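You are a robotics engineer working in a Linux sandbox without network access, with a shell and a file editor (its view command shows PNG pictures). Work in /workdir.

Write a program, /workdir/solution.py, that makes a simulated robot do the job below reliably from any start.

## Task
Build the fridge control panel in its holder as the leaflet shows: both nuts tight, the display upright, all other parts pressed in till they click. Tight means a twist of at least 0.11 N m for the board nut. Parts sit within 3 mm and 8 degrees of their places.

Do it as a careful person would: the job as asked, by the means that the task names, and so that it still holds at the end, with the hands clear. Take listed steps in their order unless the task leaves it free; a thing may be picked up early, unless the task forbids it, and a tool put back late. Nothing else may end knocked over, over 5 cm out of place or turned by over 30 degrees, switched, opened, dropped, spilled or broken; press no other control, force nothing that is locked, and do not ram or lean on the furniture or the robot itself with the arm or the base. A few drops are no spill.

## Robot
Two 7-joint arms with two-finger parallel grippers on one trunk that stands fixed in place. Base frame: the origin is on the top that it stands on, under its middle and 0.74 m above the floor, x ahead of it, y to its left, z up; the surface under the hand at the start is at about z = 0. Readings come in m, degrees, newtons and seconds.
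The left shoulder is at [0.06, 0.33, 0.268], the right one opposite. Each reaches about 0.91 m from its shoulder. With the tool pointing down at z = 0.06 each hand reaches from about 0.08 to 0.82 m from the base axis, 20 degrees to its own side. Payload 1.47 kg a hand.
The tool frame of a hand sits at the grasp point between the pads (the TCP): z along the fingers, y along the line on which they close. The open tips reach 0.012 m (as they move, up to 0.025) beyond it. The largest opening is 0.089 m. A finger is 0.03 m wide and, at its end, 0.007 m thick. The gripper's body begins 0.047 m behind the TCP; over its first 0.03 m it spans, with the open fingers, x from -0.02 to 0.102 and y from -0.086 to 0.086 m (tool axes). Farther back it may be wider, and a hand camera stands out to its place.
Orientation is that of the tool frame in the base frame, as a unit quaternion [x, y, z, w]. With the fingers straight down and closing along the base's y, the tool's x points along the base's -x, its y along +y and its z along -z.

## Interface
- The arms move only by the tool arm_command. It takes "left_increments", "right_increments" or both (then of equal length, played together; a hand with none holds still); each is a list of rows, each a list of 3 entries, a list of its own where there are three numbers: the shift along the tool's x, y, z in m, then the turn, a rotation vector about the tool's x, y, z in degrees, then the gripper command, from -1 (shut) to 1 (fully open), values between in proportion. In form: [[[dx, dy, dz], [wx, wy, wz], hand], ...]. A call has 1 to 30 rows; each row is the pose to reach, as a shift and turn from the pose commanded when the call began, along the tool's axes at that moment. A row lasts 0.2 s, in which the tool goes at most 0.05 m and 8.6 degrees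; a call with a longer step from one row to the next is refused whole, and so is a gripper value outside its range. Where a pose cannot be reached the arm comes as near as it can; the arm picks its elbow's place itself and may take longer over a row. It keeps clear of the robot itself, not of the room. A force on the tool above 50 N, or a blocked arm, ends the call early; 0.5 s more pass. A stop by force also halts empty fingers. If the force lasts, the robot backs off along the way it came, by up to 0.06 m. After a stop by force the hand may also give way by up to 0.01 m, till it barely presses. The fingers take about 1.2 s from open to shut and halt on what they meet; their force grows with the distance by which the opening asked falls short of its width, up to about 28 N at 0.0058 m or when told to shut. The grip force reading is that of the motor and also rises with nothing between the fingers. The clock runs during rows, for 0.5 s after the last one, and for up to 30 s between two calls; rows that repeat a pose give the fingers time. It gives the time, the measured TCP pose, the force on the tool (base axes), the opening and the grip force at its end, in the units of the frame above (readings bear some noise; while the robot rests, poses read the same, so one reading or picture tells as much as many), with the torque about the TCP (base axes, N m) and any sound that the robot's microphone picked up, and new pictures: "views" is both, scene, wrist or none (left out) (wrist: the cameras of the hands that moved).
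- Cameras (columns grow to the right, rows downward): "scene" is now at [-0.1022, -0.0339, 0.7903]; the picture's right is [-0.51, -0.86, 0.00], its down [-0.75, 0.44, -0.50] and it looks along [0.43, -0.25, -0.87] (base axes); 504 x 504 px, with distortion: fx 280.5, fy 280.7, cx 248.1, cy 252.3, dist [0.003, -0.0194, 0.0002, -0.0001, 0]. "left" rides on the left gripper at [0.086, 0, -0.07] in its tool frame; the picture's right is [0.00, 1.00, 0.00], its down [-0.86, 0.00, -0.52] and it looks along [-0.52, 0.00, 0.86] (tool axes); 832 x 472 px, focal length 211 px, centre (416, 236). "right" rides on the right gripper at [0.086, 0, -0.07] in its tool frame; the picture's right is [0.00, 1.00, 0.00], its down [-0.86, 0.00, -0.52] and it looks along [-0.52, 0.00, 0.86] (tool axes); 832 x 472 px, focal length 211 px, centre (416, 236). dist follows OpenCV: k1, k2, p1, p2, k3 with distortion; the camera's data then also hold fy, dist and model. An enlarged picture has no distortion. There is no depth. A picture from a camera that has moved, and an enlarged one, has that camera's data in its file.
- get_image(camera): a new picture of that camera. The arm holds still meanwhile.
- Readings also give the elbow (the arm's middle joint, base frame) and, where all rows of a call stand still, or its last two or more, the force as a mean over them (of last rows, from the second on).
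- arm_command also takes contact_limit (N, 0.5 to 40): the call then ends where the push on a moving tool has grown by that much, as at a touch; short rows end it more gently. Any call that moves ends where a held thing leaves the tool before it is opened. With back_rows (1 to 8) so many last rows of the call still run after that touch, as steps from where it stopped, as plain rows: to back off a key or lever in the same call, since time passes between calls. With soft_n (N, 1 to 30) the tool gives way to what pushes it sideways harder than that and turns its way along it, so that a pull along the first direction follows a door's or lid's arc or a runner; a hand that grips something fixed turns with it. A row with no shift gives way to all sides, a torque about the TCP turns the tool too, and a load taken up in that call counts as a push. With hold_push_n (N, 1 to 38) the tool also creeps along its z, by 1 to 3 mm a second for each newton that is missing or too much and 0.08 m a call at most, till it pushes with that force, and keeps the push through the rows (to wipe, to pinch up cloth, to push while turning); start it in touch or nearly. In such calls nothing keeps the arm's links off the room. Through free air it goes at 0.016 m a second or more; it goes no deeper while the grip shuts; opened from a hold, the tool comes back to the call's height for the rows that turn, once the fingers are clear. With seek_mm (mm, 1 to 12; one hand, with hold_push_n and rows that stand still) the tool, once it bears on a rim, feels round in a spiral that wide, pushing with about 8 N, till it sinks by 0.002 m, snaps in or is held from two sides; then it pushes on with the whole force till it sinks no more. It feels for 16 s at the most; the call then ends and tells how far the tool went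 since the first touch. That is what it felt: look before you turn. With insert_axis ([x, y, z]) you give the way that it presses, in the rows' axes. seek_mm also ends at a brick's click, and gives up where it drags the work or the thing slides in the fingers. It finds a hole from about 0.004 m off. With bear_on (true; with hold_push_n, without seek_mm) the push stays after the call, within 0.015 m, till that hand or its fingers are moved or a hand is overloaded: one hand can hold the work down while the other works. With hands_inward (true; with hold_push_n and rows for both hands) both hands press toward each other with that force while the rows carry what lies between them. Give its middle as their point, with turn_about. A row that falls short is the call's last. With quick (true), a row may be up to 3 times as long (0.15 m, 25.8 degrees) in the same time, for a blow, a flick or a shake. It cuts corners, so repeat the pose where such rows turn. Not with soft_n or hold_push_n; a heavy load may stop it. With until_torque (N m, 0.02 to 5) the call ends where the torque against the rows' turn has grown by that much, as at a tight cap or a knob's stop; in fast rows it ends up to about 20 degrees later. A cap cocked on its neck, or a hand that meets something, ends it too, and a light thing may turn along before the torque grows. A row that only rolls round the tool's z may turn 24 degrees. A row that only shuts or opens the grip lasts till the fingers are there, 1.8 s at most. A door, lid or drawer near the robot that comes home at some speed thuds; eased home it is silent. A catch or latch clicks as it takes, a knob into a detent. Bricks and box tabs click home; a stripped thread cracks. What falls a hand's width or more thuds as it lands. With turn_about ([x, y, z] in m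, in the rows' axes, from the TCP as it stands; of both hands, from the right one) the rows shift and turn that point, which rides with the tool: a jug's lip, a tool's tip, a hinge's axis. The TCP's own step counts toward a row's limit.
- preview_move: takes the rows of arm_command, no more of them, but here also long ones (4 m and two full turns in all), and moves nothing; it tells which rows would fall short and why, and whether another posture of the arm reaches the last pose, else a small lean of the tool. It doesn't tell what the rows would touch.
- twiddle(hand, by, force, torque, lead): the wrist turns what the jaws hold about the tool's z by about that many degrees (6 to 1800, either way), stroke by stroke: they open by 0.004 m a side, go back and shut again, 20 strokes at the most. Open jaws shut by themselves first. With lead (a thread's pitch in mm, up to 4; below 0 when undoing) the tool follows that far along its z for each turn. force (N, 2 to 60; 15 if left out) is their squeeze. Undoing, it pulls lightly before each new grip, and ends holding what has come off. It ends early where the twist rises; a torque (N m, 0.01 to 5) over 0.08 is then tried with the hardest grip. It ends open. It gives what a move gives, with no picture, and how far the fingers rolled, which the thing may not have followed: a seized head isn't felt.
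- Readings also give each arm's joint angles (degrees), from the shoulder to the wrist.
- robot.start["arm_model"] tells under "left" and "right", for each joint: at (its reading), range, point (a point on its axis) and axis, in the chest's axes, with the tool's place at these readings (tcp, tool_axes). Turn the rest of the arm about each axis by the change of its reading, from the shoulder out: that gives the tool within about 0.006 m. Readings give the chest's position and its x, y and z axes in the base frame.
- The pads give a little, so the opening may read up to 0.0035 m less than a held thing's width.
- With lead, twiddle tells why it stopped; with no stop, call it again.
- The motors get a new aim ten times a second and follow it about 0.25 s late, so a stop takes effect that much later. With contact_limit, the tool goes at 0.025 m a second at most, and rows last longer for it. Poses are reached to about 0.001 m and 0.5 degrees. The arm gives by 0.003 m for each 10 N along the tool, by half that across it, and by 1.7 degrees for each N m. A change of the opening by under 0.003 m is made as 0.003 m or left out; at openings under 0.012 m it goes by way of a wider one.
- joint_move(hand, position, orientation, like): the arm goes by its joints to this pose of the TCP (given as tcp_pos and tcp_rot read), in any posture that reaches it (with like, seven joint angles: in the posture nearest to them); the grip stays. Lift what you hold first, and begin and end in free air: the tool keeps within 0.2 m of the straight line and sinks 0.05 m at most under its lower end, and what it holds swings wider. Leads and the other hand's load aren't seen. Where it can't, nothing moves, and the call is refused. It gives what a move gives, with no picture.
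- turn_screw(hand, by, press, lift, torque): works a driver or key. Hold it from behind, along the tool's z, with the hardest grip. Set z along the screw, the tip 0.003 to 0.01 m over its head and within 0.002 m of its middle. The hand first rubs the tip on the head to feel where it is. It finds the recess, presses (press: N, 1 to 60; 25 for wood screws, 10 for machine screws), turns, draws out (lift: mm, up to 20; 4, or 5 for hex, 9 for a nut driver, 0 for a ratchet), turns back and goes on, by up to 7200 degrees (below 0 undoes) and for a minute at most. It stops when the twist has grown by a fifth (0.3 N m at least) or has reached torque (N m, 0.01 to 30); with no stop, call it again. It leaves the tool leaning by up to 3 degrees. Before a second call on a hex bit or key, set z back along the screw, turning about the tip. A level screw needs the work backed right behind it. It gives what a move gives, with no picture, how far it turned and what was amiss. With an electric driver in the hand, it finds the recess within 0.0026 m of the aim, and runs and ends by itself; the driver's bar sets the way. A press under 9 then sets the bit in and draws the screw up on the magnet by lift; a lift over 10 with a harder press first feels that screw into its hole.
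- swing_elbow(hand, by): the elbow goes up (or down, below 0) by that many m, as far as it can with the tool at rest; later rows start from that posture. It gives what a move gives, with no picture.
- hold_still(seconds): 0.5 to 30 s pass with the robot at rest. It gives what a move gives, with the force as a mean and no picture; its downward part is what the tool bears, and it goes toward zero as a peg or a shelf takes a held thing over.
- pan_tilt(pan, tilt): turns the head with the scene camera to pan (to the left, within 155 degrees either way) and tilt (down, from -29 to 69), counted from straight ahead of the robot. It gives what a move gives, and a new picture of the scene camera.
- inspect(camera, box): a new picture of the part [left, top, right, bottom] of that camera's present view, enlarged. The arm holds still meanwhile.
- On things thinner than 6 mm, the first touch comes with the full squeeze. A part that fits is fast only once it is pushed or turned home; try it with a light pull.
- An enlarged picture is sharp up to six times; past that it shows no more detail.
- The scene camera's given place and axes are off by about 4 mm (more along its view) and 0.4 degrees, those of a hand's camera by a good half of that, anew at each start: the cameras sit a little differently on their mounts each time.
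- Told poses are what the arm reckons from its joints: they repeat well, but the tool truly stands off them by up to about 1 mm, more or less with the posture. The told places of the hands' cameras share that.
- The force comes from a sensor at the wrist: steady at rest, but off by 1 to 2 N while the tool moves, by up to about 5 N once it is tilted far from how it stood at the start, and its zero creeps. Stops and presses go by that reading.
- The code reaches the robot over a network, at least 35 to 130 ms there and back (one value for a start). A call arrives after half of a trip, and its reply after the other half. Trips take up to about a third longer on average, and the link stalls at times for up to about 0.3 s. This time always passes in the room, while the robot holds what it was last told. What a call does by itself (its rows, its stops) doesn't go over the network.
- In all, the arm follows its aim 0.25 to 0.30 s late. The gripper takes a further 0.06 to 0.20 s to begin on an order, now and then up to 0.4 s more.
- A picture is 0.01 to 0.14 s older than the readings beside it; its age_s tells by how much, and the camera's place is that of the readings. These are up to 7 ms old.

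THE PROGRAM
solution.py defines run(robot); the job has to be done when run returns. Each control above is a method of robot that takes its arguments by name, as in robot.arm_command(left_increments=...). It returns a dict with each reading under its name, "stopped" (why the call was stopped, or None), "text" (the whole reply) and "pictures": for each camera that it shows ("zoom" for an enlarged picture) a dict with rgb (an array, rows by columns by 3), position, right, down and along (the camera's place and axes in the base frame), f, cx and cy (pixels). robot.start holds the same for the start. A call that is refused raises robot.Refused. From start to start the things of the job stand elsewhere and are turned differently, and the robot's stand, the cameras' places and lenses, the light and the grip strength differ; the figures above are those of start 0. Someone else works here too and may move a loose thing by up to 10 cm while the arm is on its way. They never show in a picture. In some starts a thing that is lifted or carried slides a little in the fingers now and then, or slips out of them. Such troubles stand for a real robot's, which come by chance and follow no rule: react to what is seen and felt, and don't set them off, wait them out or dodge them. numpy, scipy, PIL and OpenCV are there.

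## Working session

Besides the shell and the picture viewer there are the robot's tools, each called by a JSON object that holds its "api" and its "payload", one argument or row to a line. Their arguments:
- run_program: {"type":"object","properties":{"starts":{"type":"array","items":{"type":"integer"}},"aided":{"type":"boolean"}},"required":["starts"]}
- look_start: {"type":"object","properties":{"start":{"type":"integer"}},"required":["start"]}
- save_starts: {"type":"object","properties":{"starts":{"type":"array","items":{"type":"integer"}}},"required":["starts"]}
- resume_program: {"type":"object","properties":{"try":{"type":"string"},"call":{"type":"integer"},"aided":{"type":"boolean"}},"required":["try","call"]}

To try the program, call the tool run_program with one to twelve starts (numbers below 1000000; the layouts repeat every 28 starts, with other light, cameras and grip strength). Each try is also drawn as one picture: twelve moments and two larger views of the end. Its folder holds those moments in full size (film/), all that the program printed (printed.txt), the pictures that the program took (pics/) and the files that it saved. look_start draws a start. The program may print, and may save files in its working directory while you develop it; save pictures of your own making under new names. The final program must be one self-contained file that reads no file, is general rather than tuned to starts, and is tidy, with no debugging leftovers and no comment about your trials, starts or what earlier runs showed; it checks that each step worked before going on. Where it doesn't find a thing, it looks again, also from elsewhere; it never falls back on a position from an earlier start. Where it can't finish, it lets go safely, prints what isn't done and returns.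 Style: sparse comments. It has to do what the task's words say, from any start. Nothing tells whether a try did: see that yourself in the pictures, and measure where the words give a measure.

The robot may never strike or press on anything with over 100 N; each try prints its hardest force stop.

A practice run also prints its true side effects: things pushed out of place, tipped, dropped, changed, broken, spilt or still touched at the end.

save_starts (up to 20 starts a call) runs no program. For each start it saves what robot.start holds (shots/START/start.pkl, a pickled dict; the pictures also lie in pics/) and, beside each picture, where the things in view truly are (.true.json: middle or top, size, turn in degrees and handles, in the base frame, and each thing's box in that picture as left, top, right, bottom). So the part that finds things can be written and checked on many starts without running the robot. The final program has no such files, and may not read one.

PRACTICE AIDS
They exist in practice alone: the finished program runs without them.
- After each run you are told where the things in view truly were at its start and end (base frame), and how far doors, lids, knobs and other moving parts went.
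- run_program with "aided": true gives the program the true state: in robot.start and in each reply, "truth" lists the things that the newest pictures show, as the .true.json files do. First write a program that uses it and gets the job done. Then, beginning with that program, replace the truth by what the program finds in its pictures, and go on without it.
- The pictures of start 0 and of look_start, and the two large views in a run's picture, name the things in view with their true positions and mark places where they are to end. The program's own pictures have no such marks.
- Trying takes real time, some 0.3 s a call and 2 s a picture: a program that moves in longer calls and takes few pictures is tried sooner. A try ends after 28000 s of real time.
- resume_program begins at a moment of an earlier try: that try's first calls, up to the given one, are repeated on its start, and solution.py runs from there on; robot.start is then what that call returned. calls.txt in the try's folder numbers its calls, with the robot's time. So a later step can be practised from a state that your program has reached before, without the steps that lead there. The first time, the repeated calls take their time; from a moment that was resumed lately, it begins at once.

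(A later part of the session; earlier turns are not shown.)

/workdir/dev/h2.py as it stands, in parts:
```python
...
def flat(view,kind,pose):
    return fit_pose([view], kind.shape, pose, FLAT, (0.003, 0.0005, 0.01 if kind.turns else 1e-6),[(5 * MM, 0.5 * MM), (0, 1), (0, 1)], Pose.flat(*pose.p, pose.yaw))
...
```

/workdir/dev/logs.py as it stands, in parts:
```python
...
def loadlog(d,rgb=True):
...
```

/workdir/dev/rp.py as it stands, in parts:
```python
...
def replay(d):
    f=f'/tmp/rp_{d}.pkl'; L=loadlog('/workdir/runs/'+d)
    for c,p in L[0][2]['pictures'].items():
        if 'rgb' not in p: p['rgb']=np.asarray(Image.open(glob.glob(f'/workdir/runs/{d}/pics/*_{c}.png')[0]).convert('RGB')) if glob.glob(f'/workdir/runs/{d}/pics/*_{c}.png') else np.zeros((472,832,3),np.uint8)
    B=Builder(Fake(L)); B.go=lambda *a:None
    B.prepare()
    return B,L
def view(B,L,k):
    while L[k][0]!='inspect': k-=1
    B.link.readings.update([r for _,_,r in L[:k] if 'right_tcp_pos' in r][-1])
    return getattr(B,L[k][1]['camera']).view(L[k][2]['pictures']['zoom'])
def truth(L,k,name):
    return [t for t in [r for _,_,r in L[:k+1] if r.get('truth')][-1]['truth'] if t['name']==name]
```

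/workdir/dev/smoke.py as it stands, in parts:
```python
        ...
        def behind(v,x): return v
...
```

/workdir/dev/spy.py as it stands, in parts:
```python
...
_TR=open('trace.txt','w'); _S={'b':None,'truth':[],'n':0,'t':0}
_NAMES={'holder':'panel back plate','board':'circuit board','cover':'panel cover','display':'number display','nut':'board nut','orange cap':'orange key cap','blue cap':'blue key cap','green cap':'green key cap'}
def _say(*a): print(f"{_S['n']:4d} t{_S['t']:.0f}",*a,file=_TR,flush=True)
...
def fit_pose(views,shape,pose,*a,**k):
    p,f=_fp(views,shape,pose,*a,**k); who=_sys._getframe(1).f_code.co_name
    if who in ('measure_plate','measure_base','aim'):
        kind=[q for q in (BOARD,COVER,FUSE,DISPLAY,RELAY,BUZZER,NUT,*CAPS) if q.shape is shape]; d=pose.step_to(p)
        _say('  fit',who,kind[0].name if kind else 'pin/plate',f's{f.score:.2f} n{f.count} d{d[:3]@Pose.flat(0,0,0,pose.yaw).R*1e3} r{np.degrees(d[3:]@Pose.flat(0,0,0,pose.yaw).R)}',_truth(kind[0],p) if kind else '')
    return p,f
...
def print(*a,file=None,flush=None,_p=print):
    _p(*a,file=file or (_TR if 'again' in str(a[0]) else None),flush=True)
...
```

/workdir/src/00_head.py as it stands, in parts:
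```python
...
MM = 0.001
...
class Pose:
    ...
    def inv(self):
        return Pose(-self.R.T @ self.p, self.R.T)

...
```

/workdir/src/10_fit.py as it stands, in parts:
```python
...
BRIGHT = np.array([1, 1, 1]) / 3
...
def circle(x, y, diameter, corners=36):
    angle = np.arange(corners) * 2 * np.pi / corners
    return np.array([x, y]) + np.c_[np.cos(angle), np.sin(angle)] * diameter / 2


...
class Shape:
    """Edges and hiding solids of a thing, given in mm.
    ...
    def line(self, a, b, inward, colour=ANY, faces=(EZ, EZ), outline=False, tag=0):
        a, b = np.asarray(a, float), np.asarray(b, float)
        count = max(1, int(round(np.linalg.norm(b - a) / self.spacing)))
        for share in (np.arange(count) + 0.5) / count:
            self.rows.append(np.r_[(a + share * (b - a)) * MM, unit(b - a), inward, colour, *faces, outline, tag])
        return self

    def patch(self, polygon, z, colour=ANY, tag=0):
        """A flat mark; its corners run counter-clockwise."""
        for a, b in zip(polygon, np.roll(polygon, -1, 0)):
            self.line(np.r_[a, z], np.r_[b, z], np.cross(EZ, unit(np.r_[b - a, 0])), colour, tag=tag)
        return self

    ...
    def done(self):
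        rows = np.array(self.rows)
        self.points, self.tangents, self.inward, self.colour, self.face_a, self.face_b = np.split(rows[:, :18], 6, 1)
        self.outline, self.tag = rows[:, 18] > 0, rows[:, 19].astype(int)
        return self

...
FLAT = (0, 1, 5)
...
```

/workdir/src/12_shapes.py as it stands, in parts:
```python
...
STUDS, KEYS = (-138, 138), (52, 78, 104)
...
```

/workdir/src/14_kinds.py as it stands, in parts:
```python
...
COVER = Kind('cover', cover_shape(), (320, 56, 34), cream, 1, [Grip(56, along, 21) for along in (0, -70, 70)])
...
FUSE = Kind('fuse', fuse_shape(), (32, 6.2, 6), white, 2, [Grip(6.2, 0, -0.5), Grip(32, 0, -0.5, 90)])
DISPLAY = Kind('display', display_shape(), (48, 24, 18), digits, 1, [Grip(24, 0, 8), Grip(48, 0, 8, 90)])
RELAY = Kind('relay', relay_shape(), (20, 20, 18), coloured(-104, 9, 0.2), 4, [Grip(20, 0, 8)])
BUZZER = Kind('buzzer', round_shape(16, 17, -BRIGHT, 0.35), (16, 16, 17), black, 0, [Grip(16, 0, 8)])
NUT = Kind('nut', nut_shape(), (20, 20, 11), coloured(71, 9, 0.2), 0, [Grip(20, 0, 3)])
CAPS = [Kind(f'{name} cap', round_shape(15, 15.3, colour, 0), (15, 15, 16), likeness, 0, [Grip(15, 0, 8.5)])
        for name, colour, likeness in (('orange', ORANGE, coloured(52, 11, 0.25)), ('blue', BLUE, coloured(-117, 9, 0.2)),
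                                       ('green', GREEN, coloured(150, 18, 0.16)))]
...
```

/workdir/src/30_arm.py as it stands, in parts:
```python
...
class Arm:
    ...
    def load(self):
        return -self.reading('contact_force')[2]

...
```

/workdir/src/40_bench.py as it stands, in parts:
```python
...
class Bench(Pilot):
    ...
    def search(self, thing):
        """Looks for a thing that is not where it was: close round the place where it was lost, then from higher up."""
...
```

```bash
cd /workdir && cat src/12_shapes.py | sed -n 1,111p; cat dev/show.py; python dev/show.py 3 0.6 031_start123:683,685,693,699,787,791
```

```text
# ---------------------------------------------------------------- the things of the job (mm; x along the panel, z = 0 at the foot)

STUDS, KEYS = (-138, 138), (52, 78, 104)
MARK = 1  # tag of the edges that tell one end of a thing from the other


def arrow(tip, base, y):
    return np.array([[tip, y], [base, y - 3.9], [base, y + 3.9]])


def finger_shape(opening):
    """Both fingers in the tool frame."""
    finger = Shape(1.0).prism(rectangle(0, 1.025, 31.55, 2.05), 0.87, 39.2, -BRIGHT, bevel=0.2)
    finger.prism(rectangle(0, 4.43, 30.9, 4.76), 2.8, 40.9, -BRIGHT).prism(rectangle(0, 10.35, 14.5, 7.05), 11.7, 34, -BRIGHT)
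    tips = Pose((0.87 * MM, 0, tip_depth(opening)), turn(EX * np.pi))
    shape = Shape(1.0)
    for side in (0, np.pi):
        shape.add(finger, tips @ Pose(R=turn(EZ * side)) @ Pose((0, opening / 2, 0)))
    return shape.done()


def hand_screen(opening):
    """What the hand hides from its own camera, in the tool frame."""
    gap, tip = opening / 2 / MM, tip_depth(opening) / MM
    links = Shape().solid(np.array([[8, -75], [52, -75], [gap + 20, tip - 32], [gap, tip - 32]]), -13, 13)
    half = Shape().solid(rectangle(0, gap + 3.5, 34, 8.4), tip - 42, tip + 0.3)
    half.solid(rectangle(0, gap + 10, 18, 10), tip - 42, tip - 10).add(links, Pose(R=np.c_[EY, EZ, EX]))
    return Shape().solid(rectangle(0, 0, 80, 110), -150, -50).add(half).add(half, Pose(R=turn(EZ * np.pi)))


def plate_shape():
    shape = Shape(2.5).patch(arrow(-149.6, -134.9, -17.1), 23.3, RED, MARK).solid(rectangle(0, 0, 326, 62), 0, 18)
    for side, stud in zip((-1, 1), STUDS):
        shape.patch(rectangle(0, side * 11, 250, 5.6), 25.6).patch(circle(stud, 0, 17.9, 24), 25.9)
        shape.prism(circle(stud, 0, 5.1, 12), 26, 38, foot=False)
    return shape.done()


def holder_shape():
    return Shape(2.5).socket(rectangle(0, 0, 328.1, 63.8), rectangle(0, 0, 341.4, 76.9), 0, 19.2).add(plate_shape()).done()


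def board_shape():
    shape = Shape().prism(rectangle(0, 0, 300, 42), 0, 2, GREEN).patch(arrow(-149, -134.4, -16.2), 2, RED, MARK)
    for x in (-67, -57, -35.5, -28.5, -4, 28):
        shape.patch(rectangle(x, 0, 2.7, 8.4), 2, RED)
    for x in STUDS:
        shape.patch(circle(x, 0, 6.9, 12), 2, -GREEN)
    shape.socket(rectangle(-62, 0, 21.3, 21.3), rectangle(-62, 0, 26.1, 26.1), 2, 7, MARK)
    shape.socket(circle(-32, 0, 17.2, 24), circle(-32, 0, 23.4, 24), 2, 7, MARK)
    shape.socket(rectangle(12, 0, 49.3, 25.3), rectangle(12, 0, 54.1, 30.1), 2, 7)
    for x in KEYS:
        shape.prism(rectangle(x, 0, 11.5, 11.5), 2, 7, -GREEN).solid(circle(x, 0, 5, 8), 7, 26)
    for x in (-112.7, -83.3):
        shape.prism(rectangle(x, 0, 11, 13.6), 2, 13.3, -GREEN)
    return shape.done()


def fuse_shape():
    tube = Shape(1.0).prism(circle(0, 0, 6.5, 24), -16, 16)
    shape = Shape(1.0).add(tube, Pose((0, 0, 3 * MM), turn(EY * np.pi / 2)))
    for side in (-1, 1):
        shape.line((side * 9.7, -2, 5.7), (side * 9.7, 2, 5.7), -side * EX)
    return shape.done()


def fuse_rest_shape():
    shape = Shape(1.5).prism(rectangle(0, 0, 50, 30), 0, 2.7, RED)
    for x, y in itertools.product((-12, 12), (-7.4, 7.4)):
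        shape.prism(rectangle(x, y, 8, 7), 2.7, 13.8, foot=False, creases=True)
    return shape.done()


def display_shape():
    shape = Shape(1.5).prism(rectangle(0, 0, 48, 24), 0, 18, -BRIGHT, creases=True, bevel=0.45)
    return shape.patch(rectangle(0, -9.6, 42.6, 2.5), 18, BRIGHT, MARK).done()


def cover_shape():
    shape = Shape(2.5).prism(rectangle(0, 0, 320, 56), 0, 33.8, creases=True)
    shape.patch(rectangle(12, 0, 48.5, 25.5), 33.8, -BRIGHT)
    for x in KEYS:
        shape.patch(circle(x, 0, 17.1, 24), 33.8, -BRIGHT, MARK)
    return shape.done()


def nut_shape():
    return Shape(1.0).prism(circle(0, 0, 20.1), 0, 11, YELLOW, bevel=0.45).patch(circle(0, 0, 4.9, 12), 11, -BRIGHT).done()


def round_shape(diameter, height, colour, bevel):
    return Shape(1.0).prism(circle(0, 0, diameter), 0, height, colour, bevel=bevel).done()


def relay_shape():
    return Shape(1.0).prism(rectangle(0, 0, 20, 20), 0, 18, BLUE, creases=True, bevel=0.35).done()


LEAFLET_LEAN = Pose(R=turn(EX * np.radians(62)))


def leaflet_shape():
    """The ruled sheet, which leans back from its foot."""
    sheet = Shape(8.0).patch(rectangle(0, 148.5, 420, 297), 0)
    for x in (-202, -121.5, -40.5, 40.5, 121.5, 202):
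        sheet.line((x, 8, 0), (x, 272, 0), EX)
    for y in (8, 140, 272):
        sheet.line((-202, y, 0), (202, y, 0), EY)
    return Shape(8.0).add(sheet, LEAFLET_LEAN).done()
# show.py cols scale run:idx ...  (pictures by call index; run like 019_start6)
from common import *
if os.path.exists('/tmp/s.png'): os.remove('/tmp/s.png')
ims=[]; L={}
for a in sys.argv[3:]:
    d,ii=a.split(':')
    if d not in L: L[d]=loadlog('runs/'+d,False)
    for i in ii.split(','):
        if i[0]=='f': im=np.asarray(Image.open(sorted(glob.glob(f'runs/{d}/film/*'))[int(i[1:])]).convert('RGB'))
        else:
            k=int(i)
            while not any('file' in p for p in L[d][k][2].get('pictures',{}).values()): k-=1
            im=bright(np.asarray(Image.open([p for p in L[d][k][2]['pictures'].values() if 'file' in p][-1]['file']).convert('RGB')))
        im=im.copy(); cv2.putText(im,f'{d[4:]}:{i}',(5,22),0,.7,(255,255,0),2); ims.append(im)
tile(ims,int(sys.argv[1]),'/tmp/s.png',float(sys.argv[2]))
```

View /tmp/s.png

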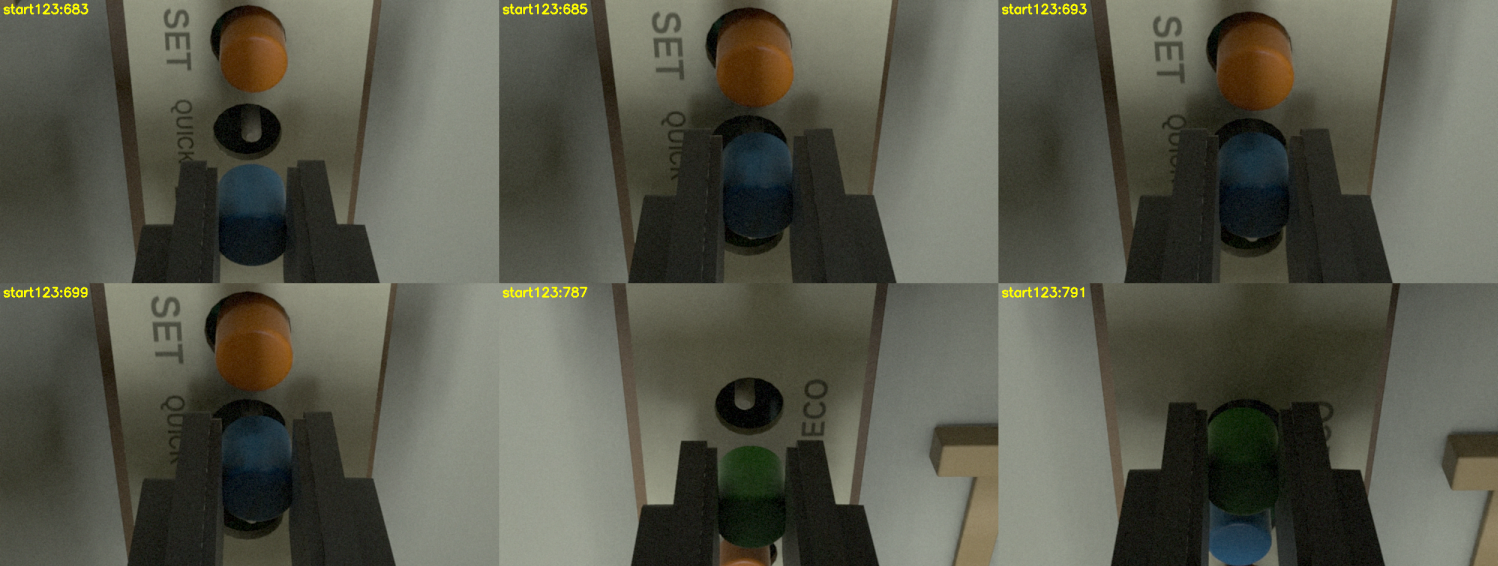

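```bash
cd /workdir && cat > dev/st.py <<'E'
# insertion statistics: st.py runprefix... [kind]
import sys,glob,re
kinds=sys.argv[-1].split(',')
for pre in sys.argv[1:-1]:
  for d in sorted(glob.glob(f'runs/{pre}*')):
    out=[];cur=None
    for l in open(d+'/trace.txt'):
        m=re.search(r'take == (.*?) (right|left)',l)
        if m: cur=[m[1][:4]]; out.append(cur) if any(k in m[1] for k in kinds) else None
        if cur is None: continue
        m=re.search(r'fit aim .* s([\d.]+) .* d\[(.*?)\]',l)
        if m: cur.append('p('+','.join(m[2].split()[:2])+')')
        m=re.search(r'sink (-?[\d.]+) of (\d+)',l)
        if m and int(m[2]) in (10,11,13,15,18) and len(cur)>=1 and 'seen' in cur: cur.append(m[1])
        if 'measure_hold' in l and 'seen' not in cur: cur.append('seen')
        if 'HEARD snap' in l: cur.append('SNAP'); cur=None
        elif 'RAISE' in l: cur.append('X'); cur=None
        elif 'best sight' in l: cur=None
    print(d[5:],' | '.join(' '.join(x for x in c if x!='seen') for c in out if len(c)>1))
E
python dev/st.py 030 031 cap
```

```text
030_start101 oran p(1.5,0.1) p(0.9,-0.) p(0.2,-0.3) 5.3 p(0.2,0.3) 2.0 SNAP | blue p(0.3,-0.1) p(0.5,-0.) p(0.1,0.2) 4.4 SNAP | gree X | gree X | gree X | gree X | gree X | gree X | gree X | gree X | gree X | gree X | gree X | gree X | gree X | gree X
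030_start103 oran p(1.1,0.1) p(-0.1,-0.4) p(0.,0.2) 1.8 SNAP | blue p(0.6,-0.7) p(1.2,-0.6) p(0.5,0.) 6.9 p(-0.1,-0.1) 5.3 p(0.2,0.1) 6.1 p(0.,0.) 0.9 SNAP | gree p(0.2,0.1) p(0.7,-0.7) p(-0.2,0.) 1.4 SNAP
030_start108 
030_start109 oran p(-0.3,0.5) p(0.7,0.2) p(1.,-0.4) 2.1 SNAP | blue p(0.4,-0.2) p(0.1,0.3) p(-0.2,-0.1) 2.0 SNAP | gree p(-0.9,-0.) p(0.1,0.4) p(-0.1,0.1) 1.4 SNAP
030_start110 
030_start84 oran p(-0.1,-0.1) p(-0.8,0.2) p(0.1,-0.1) 1.8 SNAP | blue p(-0.5,0.2) p(-0.9,0.1) p(-0.,-0.1) 6.1 p(-0.,-0.) 6.6 p(0.1,-0.1) 2.2 SNAP | gree p(0.3,0.2) p(-0.9,-0.1) p(-0.4,-0.2) 1.0 SNAP
030_start87 
030_start91 
030_start92 oran p(0.5,-0.7) p(1.3,1.1) p(0.3,0.6) 2.8 SNAP | blue p(-0.2,-0.4) p(1.3,1.1) p(0.3,0.2) 6.9 p(0.,-0.) 7.0 p(-0.1,0.2) 7.0 p(-0.1,-0.1) 1.9 SNAP | gree p(-0.1,-0.1) p(1.1,1.2) p(0.2,0.2) 1.6 SNAP
030_start93 oran p(2.4,-0.3) p(1.,0.8) p(0.2,-0.8) 2.1 SNAP | blue p(0.6,0.5) p(1.,0.7) p(-0.3,-0.8) 4.3 SNAP | gree p(0.3,0.3) p(0.9,0.7) p(0.2,-0.4) 6.0 p(-0.3,-0.3) 2.2 SNAP
030_start97 oran p(0.,0.) p(-1.,-0.7) p(0.4,0.1) 1.8 SNAP | blue p(0.,0.) p(-1.2,-0.8) p(0.,-0.1) 5.9 p(0.2,0.5) 1.8 SNAP | gree p(-0.,0.) p(-1.2,-1.) p(0.1,-0.3) 4.9 p(-0.1,-0.2) 1.9 SNAP
030_start98 oran p(0.1,-0.3) p(0.3,1.2) p(0.3,-0.) 3.6 SNAP
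031_start101 oran p(-0.7,-0.8) 6.4 6.8 2.8 SNAP | blue p(-0.7,-0.8) 5.8 6.0 4.9 7.1 6.0 6.0 X | blue p(-0.8,-0.8) 7.0 5.9 0.9 SNAP | gree p(-0.7,-0.8) 7.3 7.1 1.6 SNAP
031_start108 oran p(0.3,0.6) 2.3 SNAP | blue p(1.5,0.6) 6.4 6.1 6.8 2.1 SNAP | gree p(1.3,0.7) 6.3 6.5 6.0 1.5 SNAP
031_start110 oran p(0.9,1.1) 2.7 SNAP | blue p(-0.6,1.1) 6.0 5.8 1.5 SNAP | gree p(-0.6,1.1) 4.7 2.8 9.7 X | gree p(-0.6,1.1) 6.2 4.8 1.9 SNAP
031_start117 oran p(1.3,0.9) 7.0 7.2 8.0 2.5 SNAP | blue p(1.2,0.9) 7.2 7.0 7.4 2.6 SNAP | gree p(1.1,1.) 5.8 5.8 7.1 1.9 SNAP
031_start122 oran p(0.4,1.1) 3.4 SNAP | blue p(0.5,1.2) 5.8 6.2 1.5 SNAP | gree p(1.6,1.3) 6.7 6.5 7.5 2.3 SNAP
031_start123 oran p(1.,1.) 1.3 SNAP | blue p(0.2,1.) 5.8 6.1 5.4 6.8 5.6 6.5 X | blue p(0.2,1.) 6.1 4.9 3.3 SNAP | gree p(1.8,1.1) 5.9 5.4 6.2 6.0 5.1 5.9 X | gree p(1.7,1.2) 5.4 6.1 6.0 1.4 SNAP
031_start127 oran p(1.7,-0.3) 6.9 7.0 7.3 3.3 SNAP | blue p(0.5,-0.5) 4.5 SNAP | gree p(0.5,-0.7) 6.5 2.3 SNAP
031_start134 oran p(0.4,1.1) 5.8 2.0 SNAP | blue p(0.8,1.1) 6.7 6.6 6.1 1.3 SNAP | gree p(0.3,1.1) 2.0 SNAP
031_start135 oran p(1.3,1.1) 7.2 6.9 7.0 7.5 8.0 1.6 SNAP | blue p(-0.1,1.1) 6.5 5.4 6.8 7.3 8.5 5.0 X | blue p(-0.1,1.1) 4.8 6.6 5.4 6.4 6.1 6.3 X | blue p(-0.,1.1) 4.5 SNAP | gree p(-0.1,1.) 6.8 2.6 SNAP
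031_start87 oran p(-1.,1.1) 7.1 1.4 SNAP | blue p(-1.,1.1) 2.8 SNAP | gree p(-1.,1.2) 2.2 SNAP
031_start91 oran p(1.7,0.3) 8.1 3.5 SNAP | blue p(0.,0.3) 6.1 5.6 3.4 SNAP | gree p(0.,0.3) 2.0 SNAP
031_start98 oran p(0.4,0.8) 5.7 1.6 SNAP | blue p(-0.,0.8) 6.2 6.1 1.4 SNAP | gree p(-0.1,0.8) 5.8 5.4 2.1 10.9 X | gree p(-0.,0.8) 5.5 5.5 4.0 SNAP
```

```bash
cd /workdir && cat dev/rp.py; echo ------; cat dev/h1.py; echo -----; cat dev/h5.py; echo ----; cat dev/h6.py; sed -n 150,323p src/10_fit.py
```

```text
# replay helper: B,L=replay('019_start2') runs prepare() on the logged replies; view(B,L,k) gives the view of call k
from common import *
class Fake:
    class Refused(Exception): pass
    def __init__(s,L): s.L=L; s.start=L[0][2]; s.k=0
    def __getattr__(s,n):
        def g(**kw):
            if n=='inspect':
                s.k+=1
                while s.L[s.k][0]!='inspect': s.k+=1
                last=[r for _,_,r in s.L[:s.k] if 'right_tcp_pos' in r][-1]
                return {**last,**s.L[s.k][2]}
            j=s.k+1
            while s.L[j][0]!='inspect': j+=1
            return {**[r for _,_,r in s.L[:j] if 'right_tcp_pos' in r][-1],'stopped':None}
        return g
def replay(d):
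    f=f'/tmp/rp_{d}.pkl'; L=loadlog('/workdir/runs/'+d)
    for c,p in L[0][2]['pictures'].items():
        if 'rgb' not in p: p['rgb']=np.asarray(Image.open(glob.glob(f'/workdir/runs/{d}/pics/*_{c}.png')[0]).convert('RGB')) if glob.glob(f'/workdir/runs/{d}/pics/*_{c}.png') else np.zeros((472,832,3),np.uint8)
    B=Builder(Fake(L)); B.go=lambda *a:None
    B.prepare()
    return B,L
def view(B,L,k):
    while L[k][0]!='inspect': k-=1
    B.link.readings.update([r for _,_,r in L[:k] if 'right_tcp_pos' in r][-1])
    return getattr(B,L[k][1]['camera']).view(L[k][2]['pictures']['zoom'])
def truth(L,k,name):
    return [t for t in [r for _,_,r in L[:k+1] if r.get('truth')][-1]['truth'] if t['name']==name]
------
# offline: hold fits with z free. h1.py runs...
from rp import *
NAMES={'display':'number display','nut':'board nut','orange cap':'orange key cap','blue cap':'blue key cap','green cap':'green key cap'}
KINDS={k.name:k for k in (FUSE,DISPLAY,RELAY,BUZZER,NUT,*CAPS)}
out=[]
for d in sys.argv[2:]:
    B,L=replay(d); seen={}
    for l in open(f'runs/{d}/trace.txt'):
        if 'take ==' in l: seen={}
        if 'fit measure_hold' not in l: continue
        name=l.split('measure_hold ')[1].split(' s0')[0].split(' s1')[0]
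        if name not in KINDS: continue
        seen[name]=seen.get(name,0)+1
        if seen[name]>3: continue
        k=int(l.split()[0]); kind=KINDS[name]; v=view(B,L,k)
        ts=truth(L,k,NAMES.get(name,name))
        if not ts: continue
        t=min(ts,key=lambda t:np.linalg.norm(v.tool.p-t['centre']))
        if np.linalg.norm(v.tool.p-t['centre'])>.05: continue
        yaw=v.tool.yaw+(wrap(np.radians(t['yaw'])-v.tool.yaw+np.pi/2,2*np.pi)-np.pi/2>np.pi/2)*np.pi if kind in(DISPLAY,) else v.tool.yaw
        c=np.array(t['centre'],float); c[2]=(c[2]+np.mean(t['foot_top_z']))/2
        loc=v.tool.inv()(c); loc[1]=0; c=v.tool(loc)
        true=Pose.flat(*c[:2],c[2]-kind.height/2,yaw)
        out.append((d,k,name,seen[name],v.tool,true,v.rgb,v.camera,v.f,v.centre,B.right.tint,B.right.opening,B.right.joints))
pickle.dump([(a,b,c,d,(e.p,e.R),(f.p,f.R),cv2.imencode('.png',g)[1],(h.p,h.R),*r) for a,b,c,d,e,f,g,h,*r in out],open(sys.argv[1],'wb')); print(len(out))
-----
from h2 import *
def two(view,kind,pose,margin=.04):
    fits=[fit_pose([view], kind.shape, pose.shifted(-EZ*drop*MM), LEVEL, (0.003, 0.0005, 0.002, 0.01 if kind.turns else 1e-6),[(5 * MM, 0.5 * MM), (0, 1), (0,1), (0, 1)], Pose.flat(*pose.p, pose.yaw)) for drop in (0,1.5,3,4.5,6)]
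    return fits[np.argmax([f.score-0.012*i for i,(p,f) in enumerate(fits)])]
def one(view,kind,pose):
    return fit_pose([view], kind.shape, pose, LEVEL, (0.003, 0.0005, 0.003, 0.01 if kind.turns else 1e-6),[(5 * MM, 0.5 * MM), (0, 1), (5*MM,.5*MM), (0, 1)], Pose.flat(*pose.p, pose.yaw))
res={}; rng=np.random.default_rng(0)
for i,(d,k,kind,nth,true,view) in enumerate(samples()):
    if i%2!=int(sys.argv[1]): continue
    if kind is DISPLAY: true=max((true,true@HALF_TURN),key=lambda t:flat(view,kind,t)[1].score)
    F=Pose.flat(0,0,0,view.tool.yaw).R; row=[]
    for dz in (0,3.5):
        off=F@np.array([rng.normal()*1.5,0,dz+rng.normal()*.6])*MM
        for fn in (one,two):
            p,f=fn(view,kind,true.shifted(off)); e=(p.p-true.p)@F*1e3; row+=[e[0],e[2]]
    res.setdefault(kind.name.split()[-1],[]).append(row)
pickle.dump(res,open(f'/tmp/hres{sys.argv[1]}.pkl','wb'))
----
import pickle,numpy as np
A,B=(pickle.load(open(f'/tmp/hres{i}.pkl','rb')) for i in (0,1))
for key in A:
    r=np.array(A[key]+B[key]); print(key,len(r),' | '.join(f"x{r[:,i].mean():.1f}±{r[:,i].std():.1f} z{r[:,i+1].mean():.1f}±{r[:,i+1].std():.1f} bad{(np.abs(r[:,i+1])>1.8).sum()}" for i in range(0,r.shape[1],2)))
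        view.screens = self.screens + list(screens)
        return view

    def project(self, points, camera=None):
        camera = camera or self.camera
        local = (np.asarray(points) - camera.p) @ camera.R
        return self.centre + self.f * local[..., :2] / np.maximum(local[..., 2:], 1e-4)

    def shows(self, points, border=3):
        points = np.asarray(points)
        pixels = self.project(points)
        seen = ((pixels > border) & (pixels < self.size - border)).all(-1)
        for shape, pose in self.screens:
            back = pose.inv()
            seen[seen] = ~shape.hides(back(self.camera.p), back(points[seen]))
        return seen

    def sample(self, pixels):
        flat = np.asarray(pixels, np.float32).reshape(len(pixels), -1, 2)
        values = cv2.remap(self.image, flat, None, cv2.INTER_LINEAR, borderMode=cv2.BORDER_REPLICATE)
        return values.reshape(*np.shape(pixels)[:-1], 3)


def grey_tint(pixels):
    """The colour cast, from pixels of which most are grey."""
    shares = (pixels + 1) / (pixels + 1).mean(1, keepdims=True)
    tint = np.median(shares, 0)
    for width in (0.1, 0.05, 0.03):
        weight = np.exp(-((shares - tint) ** 2).sum(1) / width ** 2) + 1e-12
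        tint = weight @ shares / weight.sum()
    return tint


class Sighting:
    """The edge points of one shape in one view, and the picture's contrast across each of them."""

    def __init__(self, view, shape, place, x, reach):
        self.view, self.place = view, place
        pose, camera = place(x, view)
        index, colour = shape.seen_from(pose.inv()(camera.p))
        keep = view.shows(pose(shape.points[index]))
        self.index, colour = index[keep], colour[keep]
        self.points, self.tag = shape.points[self.index], shape.tag[self.index]
        self.origin = self.pixels(x)
        along = unit(view.project(pose(self.points + 0.2 * MM * shape.tangents[self.index]), camera) - self.origin + 1e-9)
        inward = view.project(pose(self.points + 0.2 * MM * shape.inward[self.index]), camera) - self.origin
        self.normal = along[:, ::-1] * [1, -1]
        self.normal *= np.where((self.normal * inward).sum(1) < 0, -1, 1)[:, None]
        self.pixel = np.maximum((pose(self.points) - camera.p) @ camera.R[:, 2], 0.02) / view.f
        self.steps = int(np.clip(reach / self.pixel.min(), 2, 90)) + 3 if len(self.index) else 3
        self.contrast = np.zeros((len(self.index), 2 * self.steps - 1))
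        if len(self.index):
            self.contrast = self.profile(along, colour, shape.spacing * MM)

    def profile(self, along, colour, spacing):
        across = np.arange(-self.steps, self.steps + 1)[:, None, None] * self.normal[:, None, None]
        width = np.clip(0.4 * spacing / self.pixel, 0.7, 4)[:, None] * np.linspace(-1, 1, 5)
        spots = self.origin[:, None, None] + across + (width[..., None] * along[:, None])[:, None]
        values = self.view.sample(spots).mean(2)
        level = cv2.blur(values.mean(2), (9, 1))[:, 1:-1] + 25
        slope = (values[:, 2:] - values[:, :-2]) / level[..., None]
        signed = (slope * colour[:, None]).sum(2)
        return np.where(colour.any(1)[:, None], np.maximum(signed, 0), np.sqrt((slope ** 2).mean(2)))

    def pixels(self, x):
        pose, camera = self.place(x, self.view)
        return self.view.project(pose(self.points), camera)

    def offsets(self, x):
        return ((self.pixels(x) - self.origin) * self.normal).sum(1)

    def slopes(self, x):
        here = self.offsets(x)
        return np.array([self.offsets(x + step) - here for step in np.eye(len(x)) * 1e-5]).T / 1e-5

    def support(self, offsets, blur):
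        votes = self.contrast / (self.contrast + 0.06)
        votes = cv2.GaussianBlur(votes.astype(np.float32), (0, 1), blur, sigmaY=1e-3)
        column = np.clip(np.rint(offsets).astype(int) + self.steps - 1, 0, votes.shape[1] - 1)
        return votes[np.arange(len(votes)), column].sum(-1)

    def peaks(self, reach):
        """Offset of the nearest clear edge from each point, and a weight for it."""
        at = np.arange(self.contrast.shape[1]) - self.steps + 1
        c = self.contrast
        top = np.pad((c[:, 1:-1] >= c[:, :-2]) & (c[:, 1:-1] > c[:, 2:]), ((0, 0), (1, 1)))
        width = np.maximum(reach / self.pixel, 1.5)[:, None]
        best = np.clip((top * c * np.exp(-(at / width) ** 2)).argmax(1), 1, len(at) - 2)
        rows = np.arange(len(c))
        left, middle, right = c[rows, best - 1], c[rows, best], c[rows, best + 1]
        shift = np.clip(0.5 * (left - right) / np.minimum(left - 2 * middle + right, -1e-6), -0.5, 0.5)
        return at[best] + shift, top[rows, best] * middle ** 2 / (middle ** 2 + 0.04 ** 2)


@dataclass
class Fit:
    x: np.ndarray
    score: float
    count: int
    sightings: list
    hits: list

    def share(self, tag):
        """How well the edges with a tag fit; middling if they are out of sight."""
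        hits = np.concatenate([hit[s.tag == tag] for s, hit in zip(self.sightings, self.hits)] + [[]])
        return hits.mean() if len(hits) else 0.6


def fit_edges(items, x, spread, search=None, reach=(1.2 * MM, 0.7 * MM, 0.5 * MM)):
    """Fits parameters x so that shapes lie on the edges of pictures.

    items: (view, shape, place), where place(x, view) gives the poses of shape and camera.
    spread: how far each parameter may be off. search: (span, step) of each, for a first grid search.
    """
    prior = np.array(x, float)
    x = prior.copy()

    def sight(far):
        return [s for s in (Sighting(*item, x, far) for item in items) if len(s.index)]

    if search is not None:
        axes = [np.linspace(-span, span, 2 * int(round(span / step)) + 1) for span, step in search]
        grid = np.array(list(itertools.product(*axes)))
        votes = np.zeros(len(grid))
        for probe, item in ((Sighting(*item, x, 0), item) for item in items):
            if len(probe.index):
                slopes = probe.slopes(x)
                far = (np.abs(slopes) @ [span for span, _ in search] * probe.pixel).max()
                blur = max(0.35 * np.median(np.abs(slopes) @ [step * (span > 0) for span, step in search]), 0.6)
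                sighting = Sighting(*item, x, far)
                for part in np.array_split(np.arange(len(grid)), len(grid) // 1500 + 1):
                    votes[part] += sighting.support(grid[part] @ slopes.T, blur)
        x = x + grid[np.argmax(votes * (1 - 0.02 * ((grid / spread) ** 2).mean(1)))]
    sightings, hits = [], []
    for far in reach:
        sightings = sight(far)
        if not sightings:
            return Fit(x, 0.0, 0, [], [])
        found, strength = (np.concatenate(v) for v in zip(*(s.peaks(far) for s in sightings)))
        pixel = np.concatenate([s.pixel for s in sightings])
        noise = np.maximum(0.3 * far / pixel, 0.6)
        slopes = np.vstack([s.slopes(x) for s in sightings])
        step = np.zeros(len(x))
        for _ in range(6):
            miss = found - slopes @ step
            weight = 0.3 * strength / (noise ** 2 + miss ** 2) * noise ** 2 / (noise ** 2 + 0.25 * miss ** 2)
            normal = slopes.T @ (weight[:, None] * slopes) + np.diag(1 / np.square(spread))
            step = np.linalg.solve(normal, slopes.T @ (weight * found) + (prior - x) / np.square(spread))
        x = x + step
        hit = strength * (np.abs(found - slopes @ step) < np.maximum(0.45 * MM / pixel, 1.2))
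        hits = np.split(hit, np.cumsum([len(s.index) for s in sightings])[:-1])
    return Fit(x, float(hit.mean()), len(hit), sightings, hits)


FLAT = (0, 1, 5)
LEVEL = (0, 1, 2, 5)
FREE = (0, 1, 2, 3, 4, 5)


def fit_pose(views, shape, pose, free=FLAT, spread=(0.01, 0.01, 0.2), search=None, frame=None, **more):
    """Fits a pose, which moves along and about the free axes of a frame (the base, if none)."""
    frame = frame or Pose()
    local = frame.inv() @ pose

    def posed(x):
        step = np.zeros(6)
        step[list(free)] = x
        return frame @ local.nudged(step)

    items = [(view, shape, lambda x, view: (posed(x), view.camera)) for view in views]
    fit = fit_edges(items, np.zeros(len(free)), np.array(spread), search, **more)
    return posed(fit.x), fit
```

```bash
cd /workdir && cat > dev/h7.py <<'E'
# true hold vs estimated hold per carry
from rp import *
import re
NAMES={'display':'number display','nut':'board nut','orange cap':'orange key cap','blue cap':'blue key cap','green cap':'green key cap'}
KINDS={k.name:k for k in (FUSE,DISPLAY,RELAY,BUZZER,NUT,*CAPS)}
res={}
for d in sorted(glob.glob('runs/'+sys.argv[1]+'*')):
    L=loadlog(d,False); cur=None
    for l in open(d+'/trace.txt'):
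        m=re.search(r'take == (.*?) (right|left).*lean(\d+)',l)
        if m and m[1] in KINDS: cur=[]; res.setdefault(m[1].split()[-1],[]).append((d[14:],int(m[3]),cur))
        m=re.search(r'^ *(\d+) t\d+ measure_hold (.*?) s([\d.]+) hold\[(.*?)\]',l)
        if m and m[2] in KINDS:
            k=int(m[1]); kind=KINDS[m[2]]; r=[r for _,_,r in L[:k+1] if 'right_tcp_pos' in r][-1]
            tool=Pose(np.array(r['right_tcp_pos']),Rotation.from_quat(r['right_tcp_rot']).as_matrix())
            ts=truth(L,k,NAMES.get(m[2],m[2]))
            if not ts: continue
            t=min(ts,key=lambda t:np.linalg.norm(tool.p-t['centre'])); c=np.array(t['centre'],float); c[2]=(c[2]+np.mean(t['foot_top_z']))/2-kind.height/2
            cur.append((*tool.inv()(c)[[0,2]]*1e3,*np.array(m[4].split(),float)[[0,2]]))
for key,rows in res.items():
    rows=[(d,lean,np.array(c)) for d,lean,c in rows if c]
    nom=np.median([c[0,1] for _,_,c in rows]); ok=np.array([c[:2].mean(0) for _,_,c in rows if abs(c[:2,1].mean()-nom)<1.5])
    print(key,len(rows),'true x,z',ok[:,:2].mean(0).round(1),ok[:,:2].std(0).round(1),'est-true',(ok[:,2:]-ok[:,:2]).mean(0).round(1),(ok[:,2:]-ok[:,:2]).std(0).round(1))
    for d,lean,c in rows:
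        if np.abs(c[:,1]-nom).max()>1.8: print('   ',d,lean,' '.join(f'({a:.1f},{b:.1f}|{e:.1f},{f:.1f})' for a,b,e,f in c[:5]))
E
python dev/h7.py 031
```

```text
nut 24 true x,z [-0.7 27.9] [0.8 0.4] est-true [0.2 0.3] [0.4 0.4]
    101 0 (-0.4,31.3|0.2,31.2) (0.4,31.8|-0.3,31.7) (-0.3,31.3|-0.2,31.6)
fuse 12 true x,z [-12.2  24.9] [0.6 0.5] est-true [-0.   0.3] [0.2 0.4]
buzzer 12 true x,z [-0.3 33. ] [0.6 0.4] est-true [ 0.2 -0.1] [0.6 0.6]
relay 12 true x,z [-0.7 33.2] [0.8 0.7] est-true [0.2 0. ] [0.6 0.5]
display 12 true x,z [-0.2 33. ] [0.7 0.5] est-true [-0.   0.2] [0.4 0.4]
cap 43 true x,z [-0.6 33.5] [0.7 0.4] est-true [0.  0.3] [0.5 0.6]
    101 0 (-0.1,35.2|0.1,35.6) (0.3,35.8|0.3,35.3) (-0.4,35.3|0.3,35.2) (-0.3,35.3|0.3,35.3)
    135 0 (-1.3,34.2|-0.7,33.5) (-1.3,34.1|-0.7,33.5) (-1.2,33.8|-0.7,33.5) (-1.5,33.7|-1.0,34.1) (-0.8,33.7|-1.0,34.1)
    98 0 (-0.6,34.7|-1.0,35.1) (-1.4,35.4|-2.0,36.4) (-1.3,34.9|-2.2,36.7) (-0.5,35.8|-5.0,40.5)
```

```bash
cd /workdir && python dev/st.py 031 nut,buzz,rela,disp,fuse,cove,boar | cut -c1-260; cat > dev/h8.py <<'E'
# collect cap attempts: first view (pin), hover views, outcome
from rp import *
import re
out=[]
for d in sys.argv[2:]:
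    B,L=replay(d); cur=None
    for l in open(f'runs/{d}/trace.txt'):
        m=re.search(r'take == (.*?) (right|left)',l)
        if m: cur=dict(run=d,name=m[1],views=[],tries=[]) if 'cap' in m[1] else None; cur and out.append(cur)
        if not cur: continue
        m=re.search(r'^ *(\d+) t\d+ measure_hold (.*?) s([\d.]+) hold\[(.*?)\]',l)
        if m:
            k=int(m[1]); v=view(B,L,k); hold=np.array(m[4].split(),float)*MM; kind=[c for c in CAPS if c.name==cur['name']][0]
            cap=Pose.flat(*v.tool(hold),0); v=v.behind([(kind.shape,cap)])
            t=truth(L,k,'panel cover')[0]; g=Pose.flat(*t['centre'][:2],.018,np.radians(t['yaw']))
            cov,f=fit_pose([v],COVER.shape,g,FLAT,(.003,.003,.005),[(3*MM,.6*MM)]*2+[(0,1)])
            along=KEYS[CAPS.index(kind)]
            if not cur['views']:
                cur['pins']={}; cur['dir']=np.sign(cov.R[:,0]@v.tool.R[:,0]); cur['along']=along
                for z in (32,32.5,33,33.5,34):
                  for dia in (4.4,5):
                    e=cov@Pose((along*MM,0,z*MM)); p,f=fit_pose([v],Shape(1.0).patch(circle(0,0,dia,24),0,BRIGHT).done(),e,(0,1),(.001,.001),[(2.4*MM,.4*MM)]*2,reach=(.7*MM,.5*MM))
                    cur['pins'][z,dia]=(*(e.inv()(p.p)[:2]*1e3),f.score)
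            cur['views'].append(k); last=(cov@Pose((along*MM,0,0)),hold)
        m=re.search(r'^ *(\d+) t\d+ sink (-?[\d.]+) of 11',l)
        if m and cur['views']:
            k=int(m[1]); r=[r for _,_,r in L[:k+1] if 'right_tcp_pos' in r][-1]
            tool=Pose(np.array(r['right_tcp_pos']),Rotation.from_quat(r['right_tcp_rot']).as_matrix())
            cur['tries'].append((*(last[0].inv()(tool(last[1]))[:2]*1e3),float(m[2])))
pickle.dump(out,open(sys.argv[1],'wb'))
E
(python dev/h8.py /tmp/c0.pkl 031_start{101,108,110,117,122,123} & python dev/h8.py /tmp/c1.pkl 031_start{127,134,135,87,91,98}; wait) 2>&1 | tail
```

```text
031_start101 boar 1.2 | nut p(-1.3,-0.6) 7.3 | nut p(-0.2,0.6) 11.0 5.7 | fuse 5.6 0.2 0.2 0.1 8.6 SNAP | buzz 2.3 SNAP | rela 2.2 SNAP | disp 1.7 SNAP | cove 1.2 SNAP
031_start108 boar 1.7 | nut p(-0.7,-0.6) 6.0 | nut p(-0.8,-0.1) 5.4 | fuse 4.1 7.8 SNAP | buzz 5.8 3.9 SNAP | rela 2.2 SNAP | disp 1.7 SNAP | cove 2.0 SNAP
031_start110 boar 1.4 | nut p(2.,0.4) 11.5 11.5 12.7 6.3 | nut p(0.6,-0.8) 6.0 | fuse 4.3 8.1 SNAP | buzz 2.6 SNAP | rela 2.6 SNAP | disp 2.6 SNAP | cove 2.9 SNAP
031_start117 boar 1.6 | nut p(0.2,-1.) 7.2 | nut p(0.1,-0.7) 6.3 | fuse 5.6 -0.1 8.2 SNAP | buzz 2.2 SNAP | rela 2.8 SNAP | disp 2.8 SNAP | cove 2.1 SNAP
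031_start122 boar 2.3 | nut p(-0.1,-0.6) 6.5 | nut p(-0.4,-1.2) 5.8 X | fuse 4.2 8.2 SNAP | buzz 2.3 SNAP | rela 2.5 SNAP | disp 2.9 SNAP | cove 2.2 SNAP
031_start123 boar 0.3 | nut p(-0.,-0.6) 6.2 | nut p(-0.6,-0.9) 5.0 | fuse 4.2 7.8 SNAP | buzz 0.4 SNAP | rela 1.9 SNAP | disp 2.0 SNAP | cove 0.8 SNAP
031_start127 boar 2.0 | nut p(-0.8,-0.6) 5.5 | nut p(-0.6,-1.) 6.0 | fuse 4.8 7.6 SNAP | buzz 3.1 SNAP | rela 2.4 SNAP | disp 3.1 SNAP | cove 2.8 SNAP
031_start134 boar 1.1 | nut p(0.4,-0.2) 6.5 | nut p(0.,-0.9) 5.2 | fuse 4.8 0.2 0.7 8.4 SNAP | buzz 3.4 SNAP | rela 5.2 5.3 3.1 SNAP | disp 2.9 SNAP | cove 2.2 SNAP
031_start135 boar 1.4 | nut p(0.2,-0.8) 6.1 | nut p(0.,-1.1) 5.1 | fuse 4.7 -0.1 0.1 7.8 SNAP | buzz 2.0 SNAP | rela 2.5 SNAP | disp 2.7 SNAP | cove 1.8 SNAP
031_start87 boar 2.0 | nut p(-0.,0.4) 5.9 | nut p(1.,-1.1) 6.0 | fuse 3.9 0.4 -0.2 -0.2 8.5 SNAP | buzz 5.6 3.3 SNAP | rela 2.6 SNAP | disp 2.5 SNAP | cove 1.6 SNAP
031_start91 boar X | boar 1.2 | nut p(-0.8,-0.3) 6.4 | nut p(-0.8,-0.9) 7.1 | fuse 6.9 8.6 SNAP | buzz 6.5 4.5 SNAP | rela 5.2 7.1 5.9 6.4 6.8 3.2 SNAP | disp 3.0 SNAP | cove 2.5 SNAP
031_start98 boar 1.5 | nut X | nut p(0.,0.2) 6.2 | nut p(0.,-0.9) 11.4 6.3 | fuse 4.6 7.9 SNAP | buzz 2.4 SNAP | rela 2.1 SNAP | disp 2.0 SNAP | cove 1.6 SNAP
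```

```bash
cd /workdir && cat > /tmp/a.py <<'E'
import pickle,numpy as np
C=[c for i in (0,1) for c in pickle.load(open(f'/tmp/c{i}.pkl','rb')) if 'pins' in c]
runs=sorted({c['run'] for c in C})
for key in C[0]['pins']:
    d=[]
    for r in runs:
        a=[c['pins'][key][0] for c in C if c['run']==r and c['dir']>0]; b=[c['pins'][key][0] for c in C if c['run']==r and c['dir']<0]
        if a and b: d.append(np.mean(a)-np.mean(b))
    print(key,'diff',np.round(np.mean(d),2),np.round(np.std(d),2),len(d),'score',np.mean([c['pins'][key][2] for c in C]).round(2))
key=(33,5)
import cv2
im=np.full((700,1400,3),255,np.uint8)
for k in (0,1):
    for g in range(-3,4): cv2.line(im,(350+700*k+g*100,0),(350+700*k+g*100,700),(200,200,200)); cv2.line(im,(700*k,350+g*100),(700*k+700,350+g*100),(200,200,200))
rows=[]
for r in runs:
    pin=np.mean([c['pins'][key][:2] for c in C if c['run']==r],0); print(r,pin.round(1),[np.round(c['pins'][key][:2],1).tolist() for c in C if c['run']==r])
    for c in C:
        if c['run']!=r: continue
        for u,v,a in c['tries']:
            ok=a<4.6; col=(0,160,0) if ok else (0,0,255); s=c['dir']
            for k,(x,y) in enumerate(((u,v),(u-pin[0],v-pin[1]))):
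                cv2.circle(im,(int(350+700*k+x*s*100),int(350-y*np.sign(pin[1])*100)),5,col,-1)
cv2.imwrite('/tmp/s.png',im)
E
python /tmp/a.py
```

```text
(32, 4.4) diff -1.79 0.34 7 score 0.71
(32, 5) diff -1.32 0.27 7 score 0.81
(32.5, 4.4) diff -1.24 0.25 7 score 0.72
(32.5, 5) diff -0.64 0.26 7 score 0.81
(33, 4.4) diff -0.6 0.24 7 score 0.73
(33, 5) diff -0.05 0.22 7 score 0.82
(33.5, 4.4) diff 0.04 0.22 7 score 0.74
(33.5, 5) diff 0.62 0.21 7 score 0.82
(34, 4.4) diff 0.71 0.2 7 score 0.74
(34, 5) diff 1.31 0.2 7 score 0.82
031_start101 [-0.  -0.8] [[0.1, -0.8], [-0.1, -0.8], [-0.1, -0.8], [-0.0, -0.9]]
031_start108 [0.8 0.6] [[1.0, 0.6], [0.8, 0.6], [0.6, 0.7]]
031_start110 [0.1 1.1] [[0.2, 1.1], [0.0, 1.1], [0.1, 1.1], [0.1, 1.1]]
031_start117 [0.5 0.9] [[0.6, 0.9], [0.5, 0.9], [0.4, 1.0]]
031_start122 [1.1 1.2] [[1.2, 1.1], [1.2, 1.2], [0.9, 1.2]]
031_start123 [1.1 1. ] [[1.7, 1.0], [0.6, 0.9], [0.9, 1.0], [1.1, 1.1], [1.0, 1.1]]
031_start127 [ 1.1 -0.5] [[1.0, -0.3], [1.2, -0.5], [1.2, -0.7]]
031_start134 [-0.2  1.1] [[-0.3, 1.0], [0.1, 1.1], [-0.4, 1.1]]
031_start135 [0.6 1.1] [[0.6, 1.1], [0.6, 1.1], [0.6, 1.1], [0.6, 1.1], [0.6, 1.1]]
031_start87 [-0.3  1.2] [[-0.3, 1.1], [-0.3, 1.2], [-0.3, 1.2]]
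031_start91 [0.8 0.3] [[1.0, 0.3], [0.7, 0.3], [0.7, 0.3]]
031_start98 [0.8 0.8] [[1.1, 0.8], [0.7, 0.8], [0.6, 0.8], [0.7, 0.8]]
```

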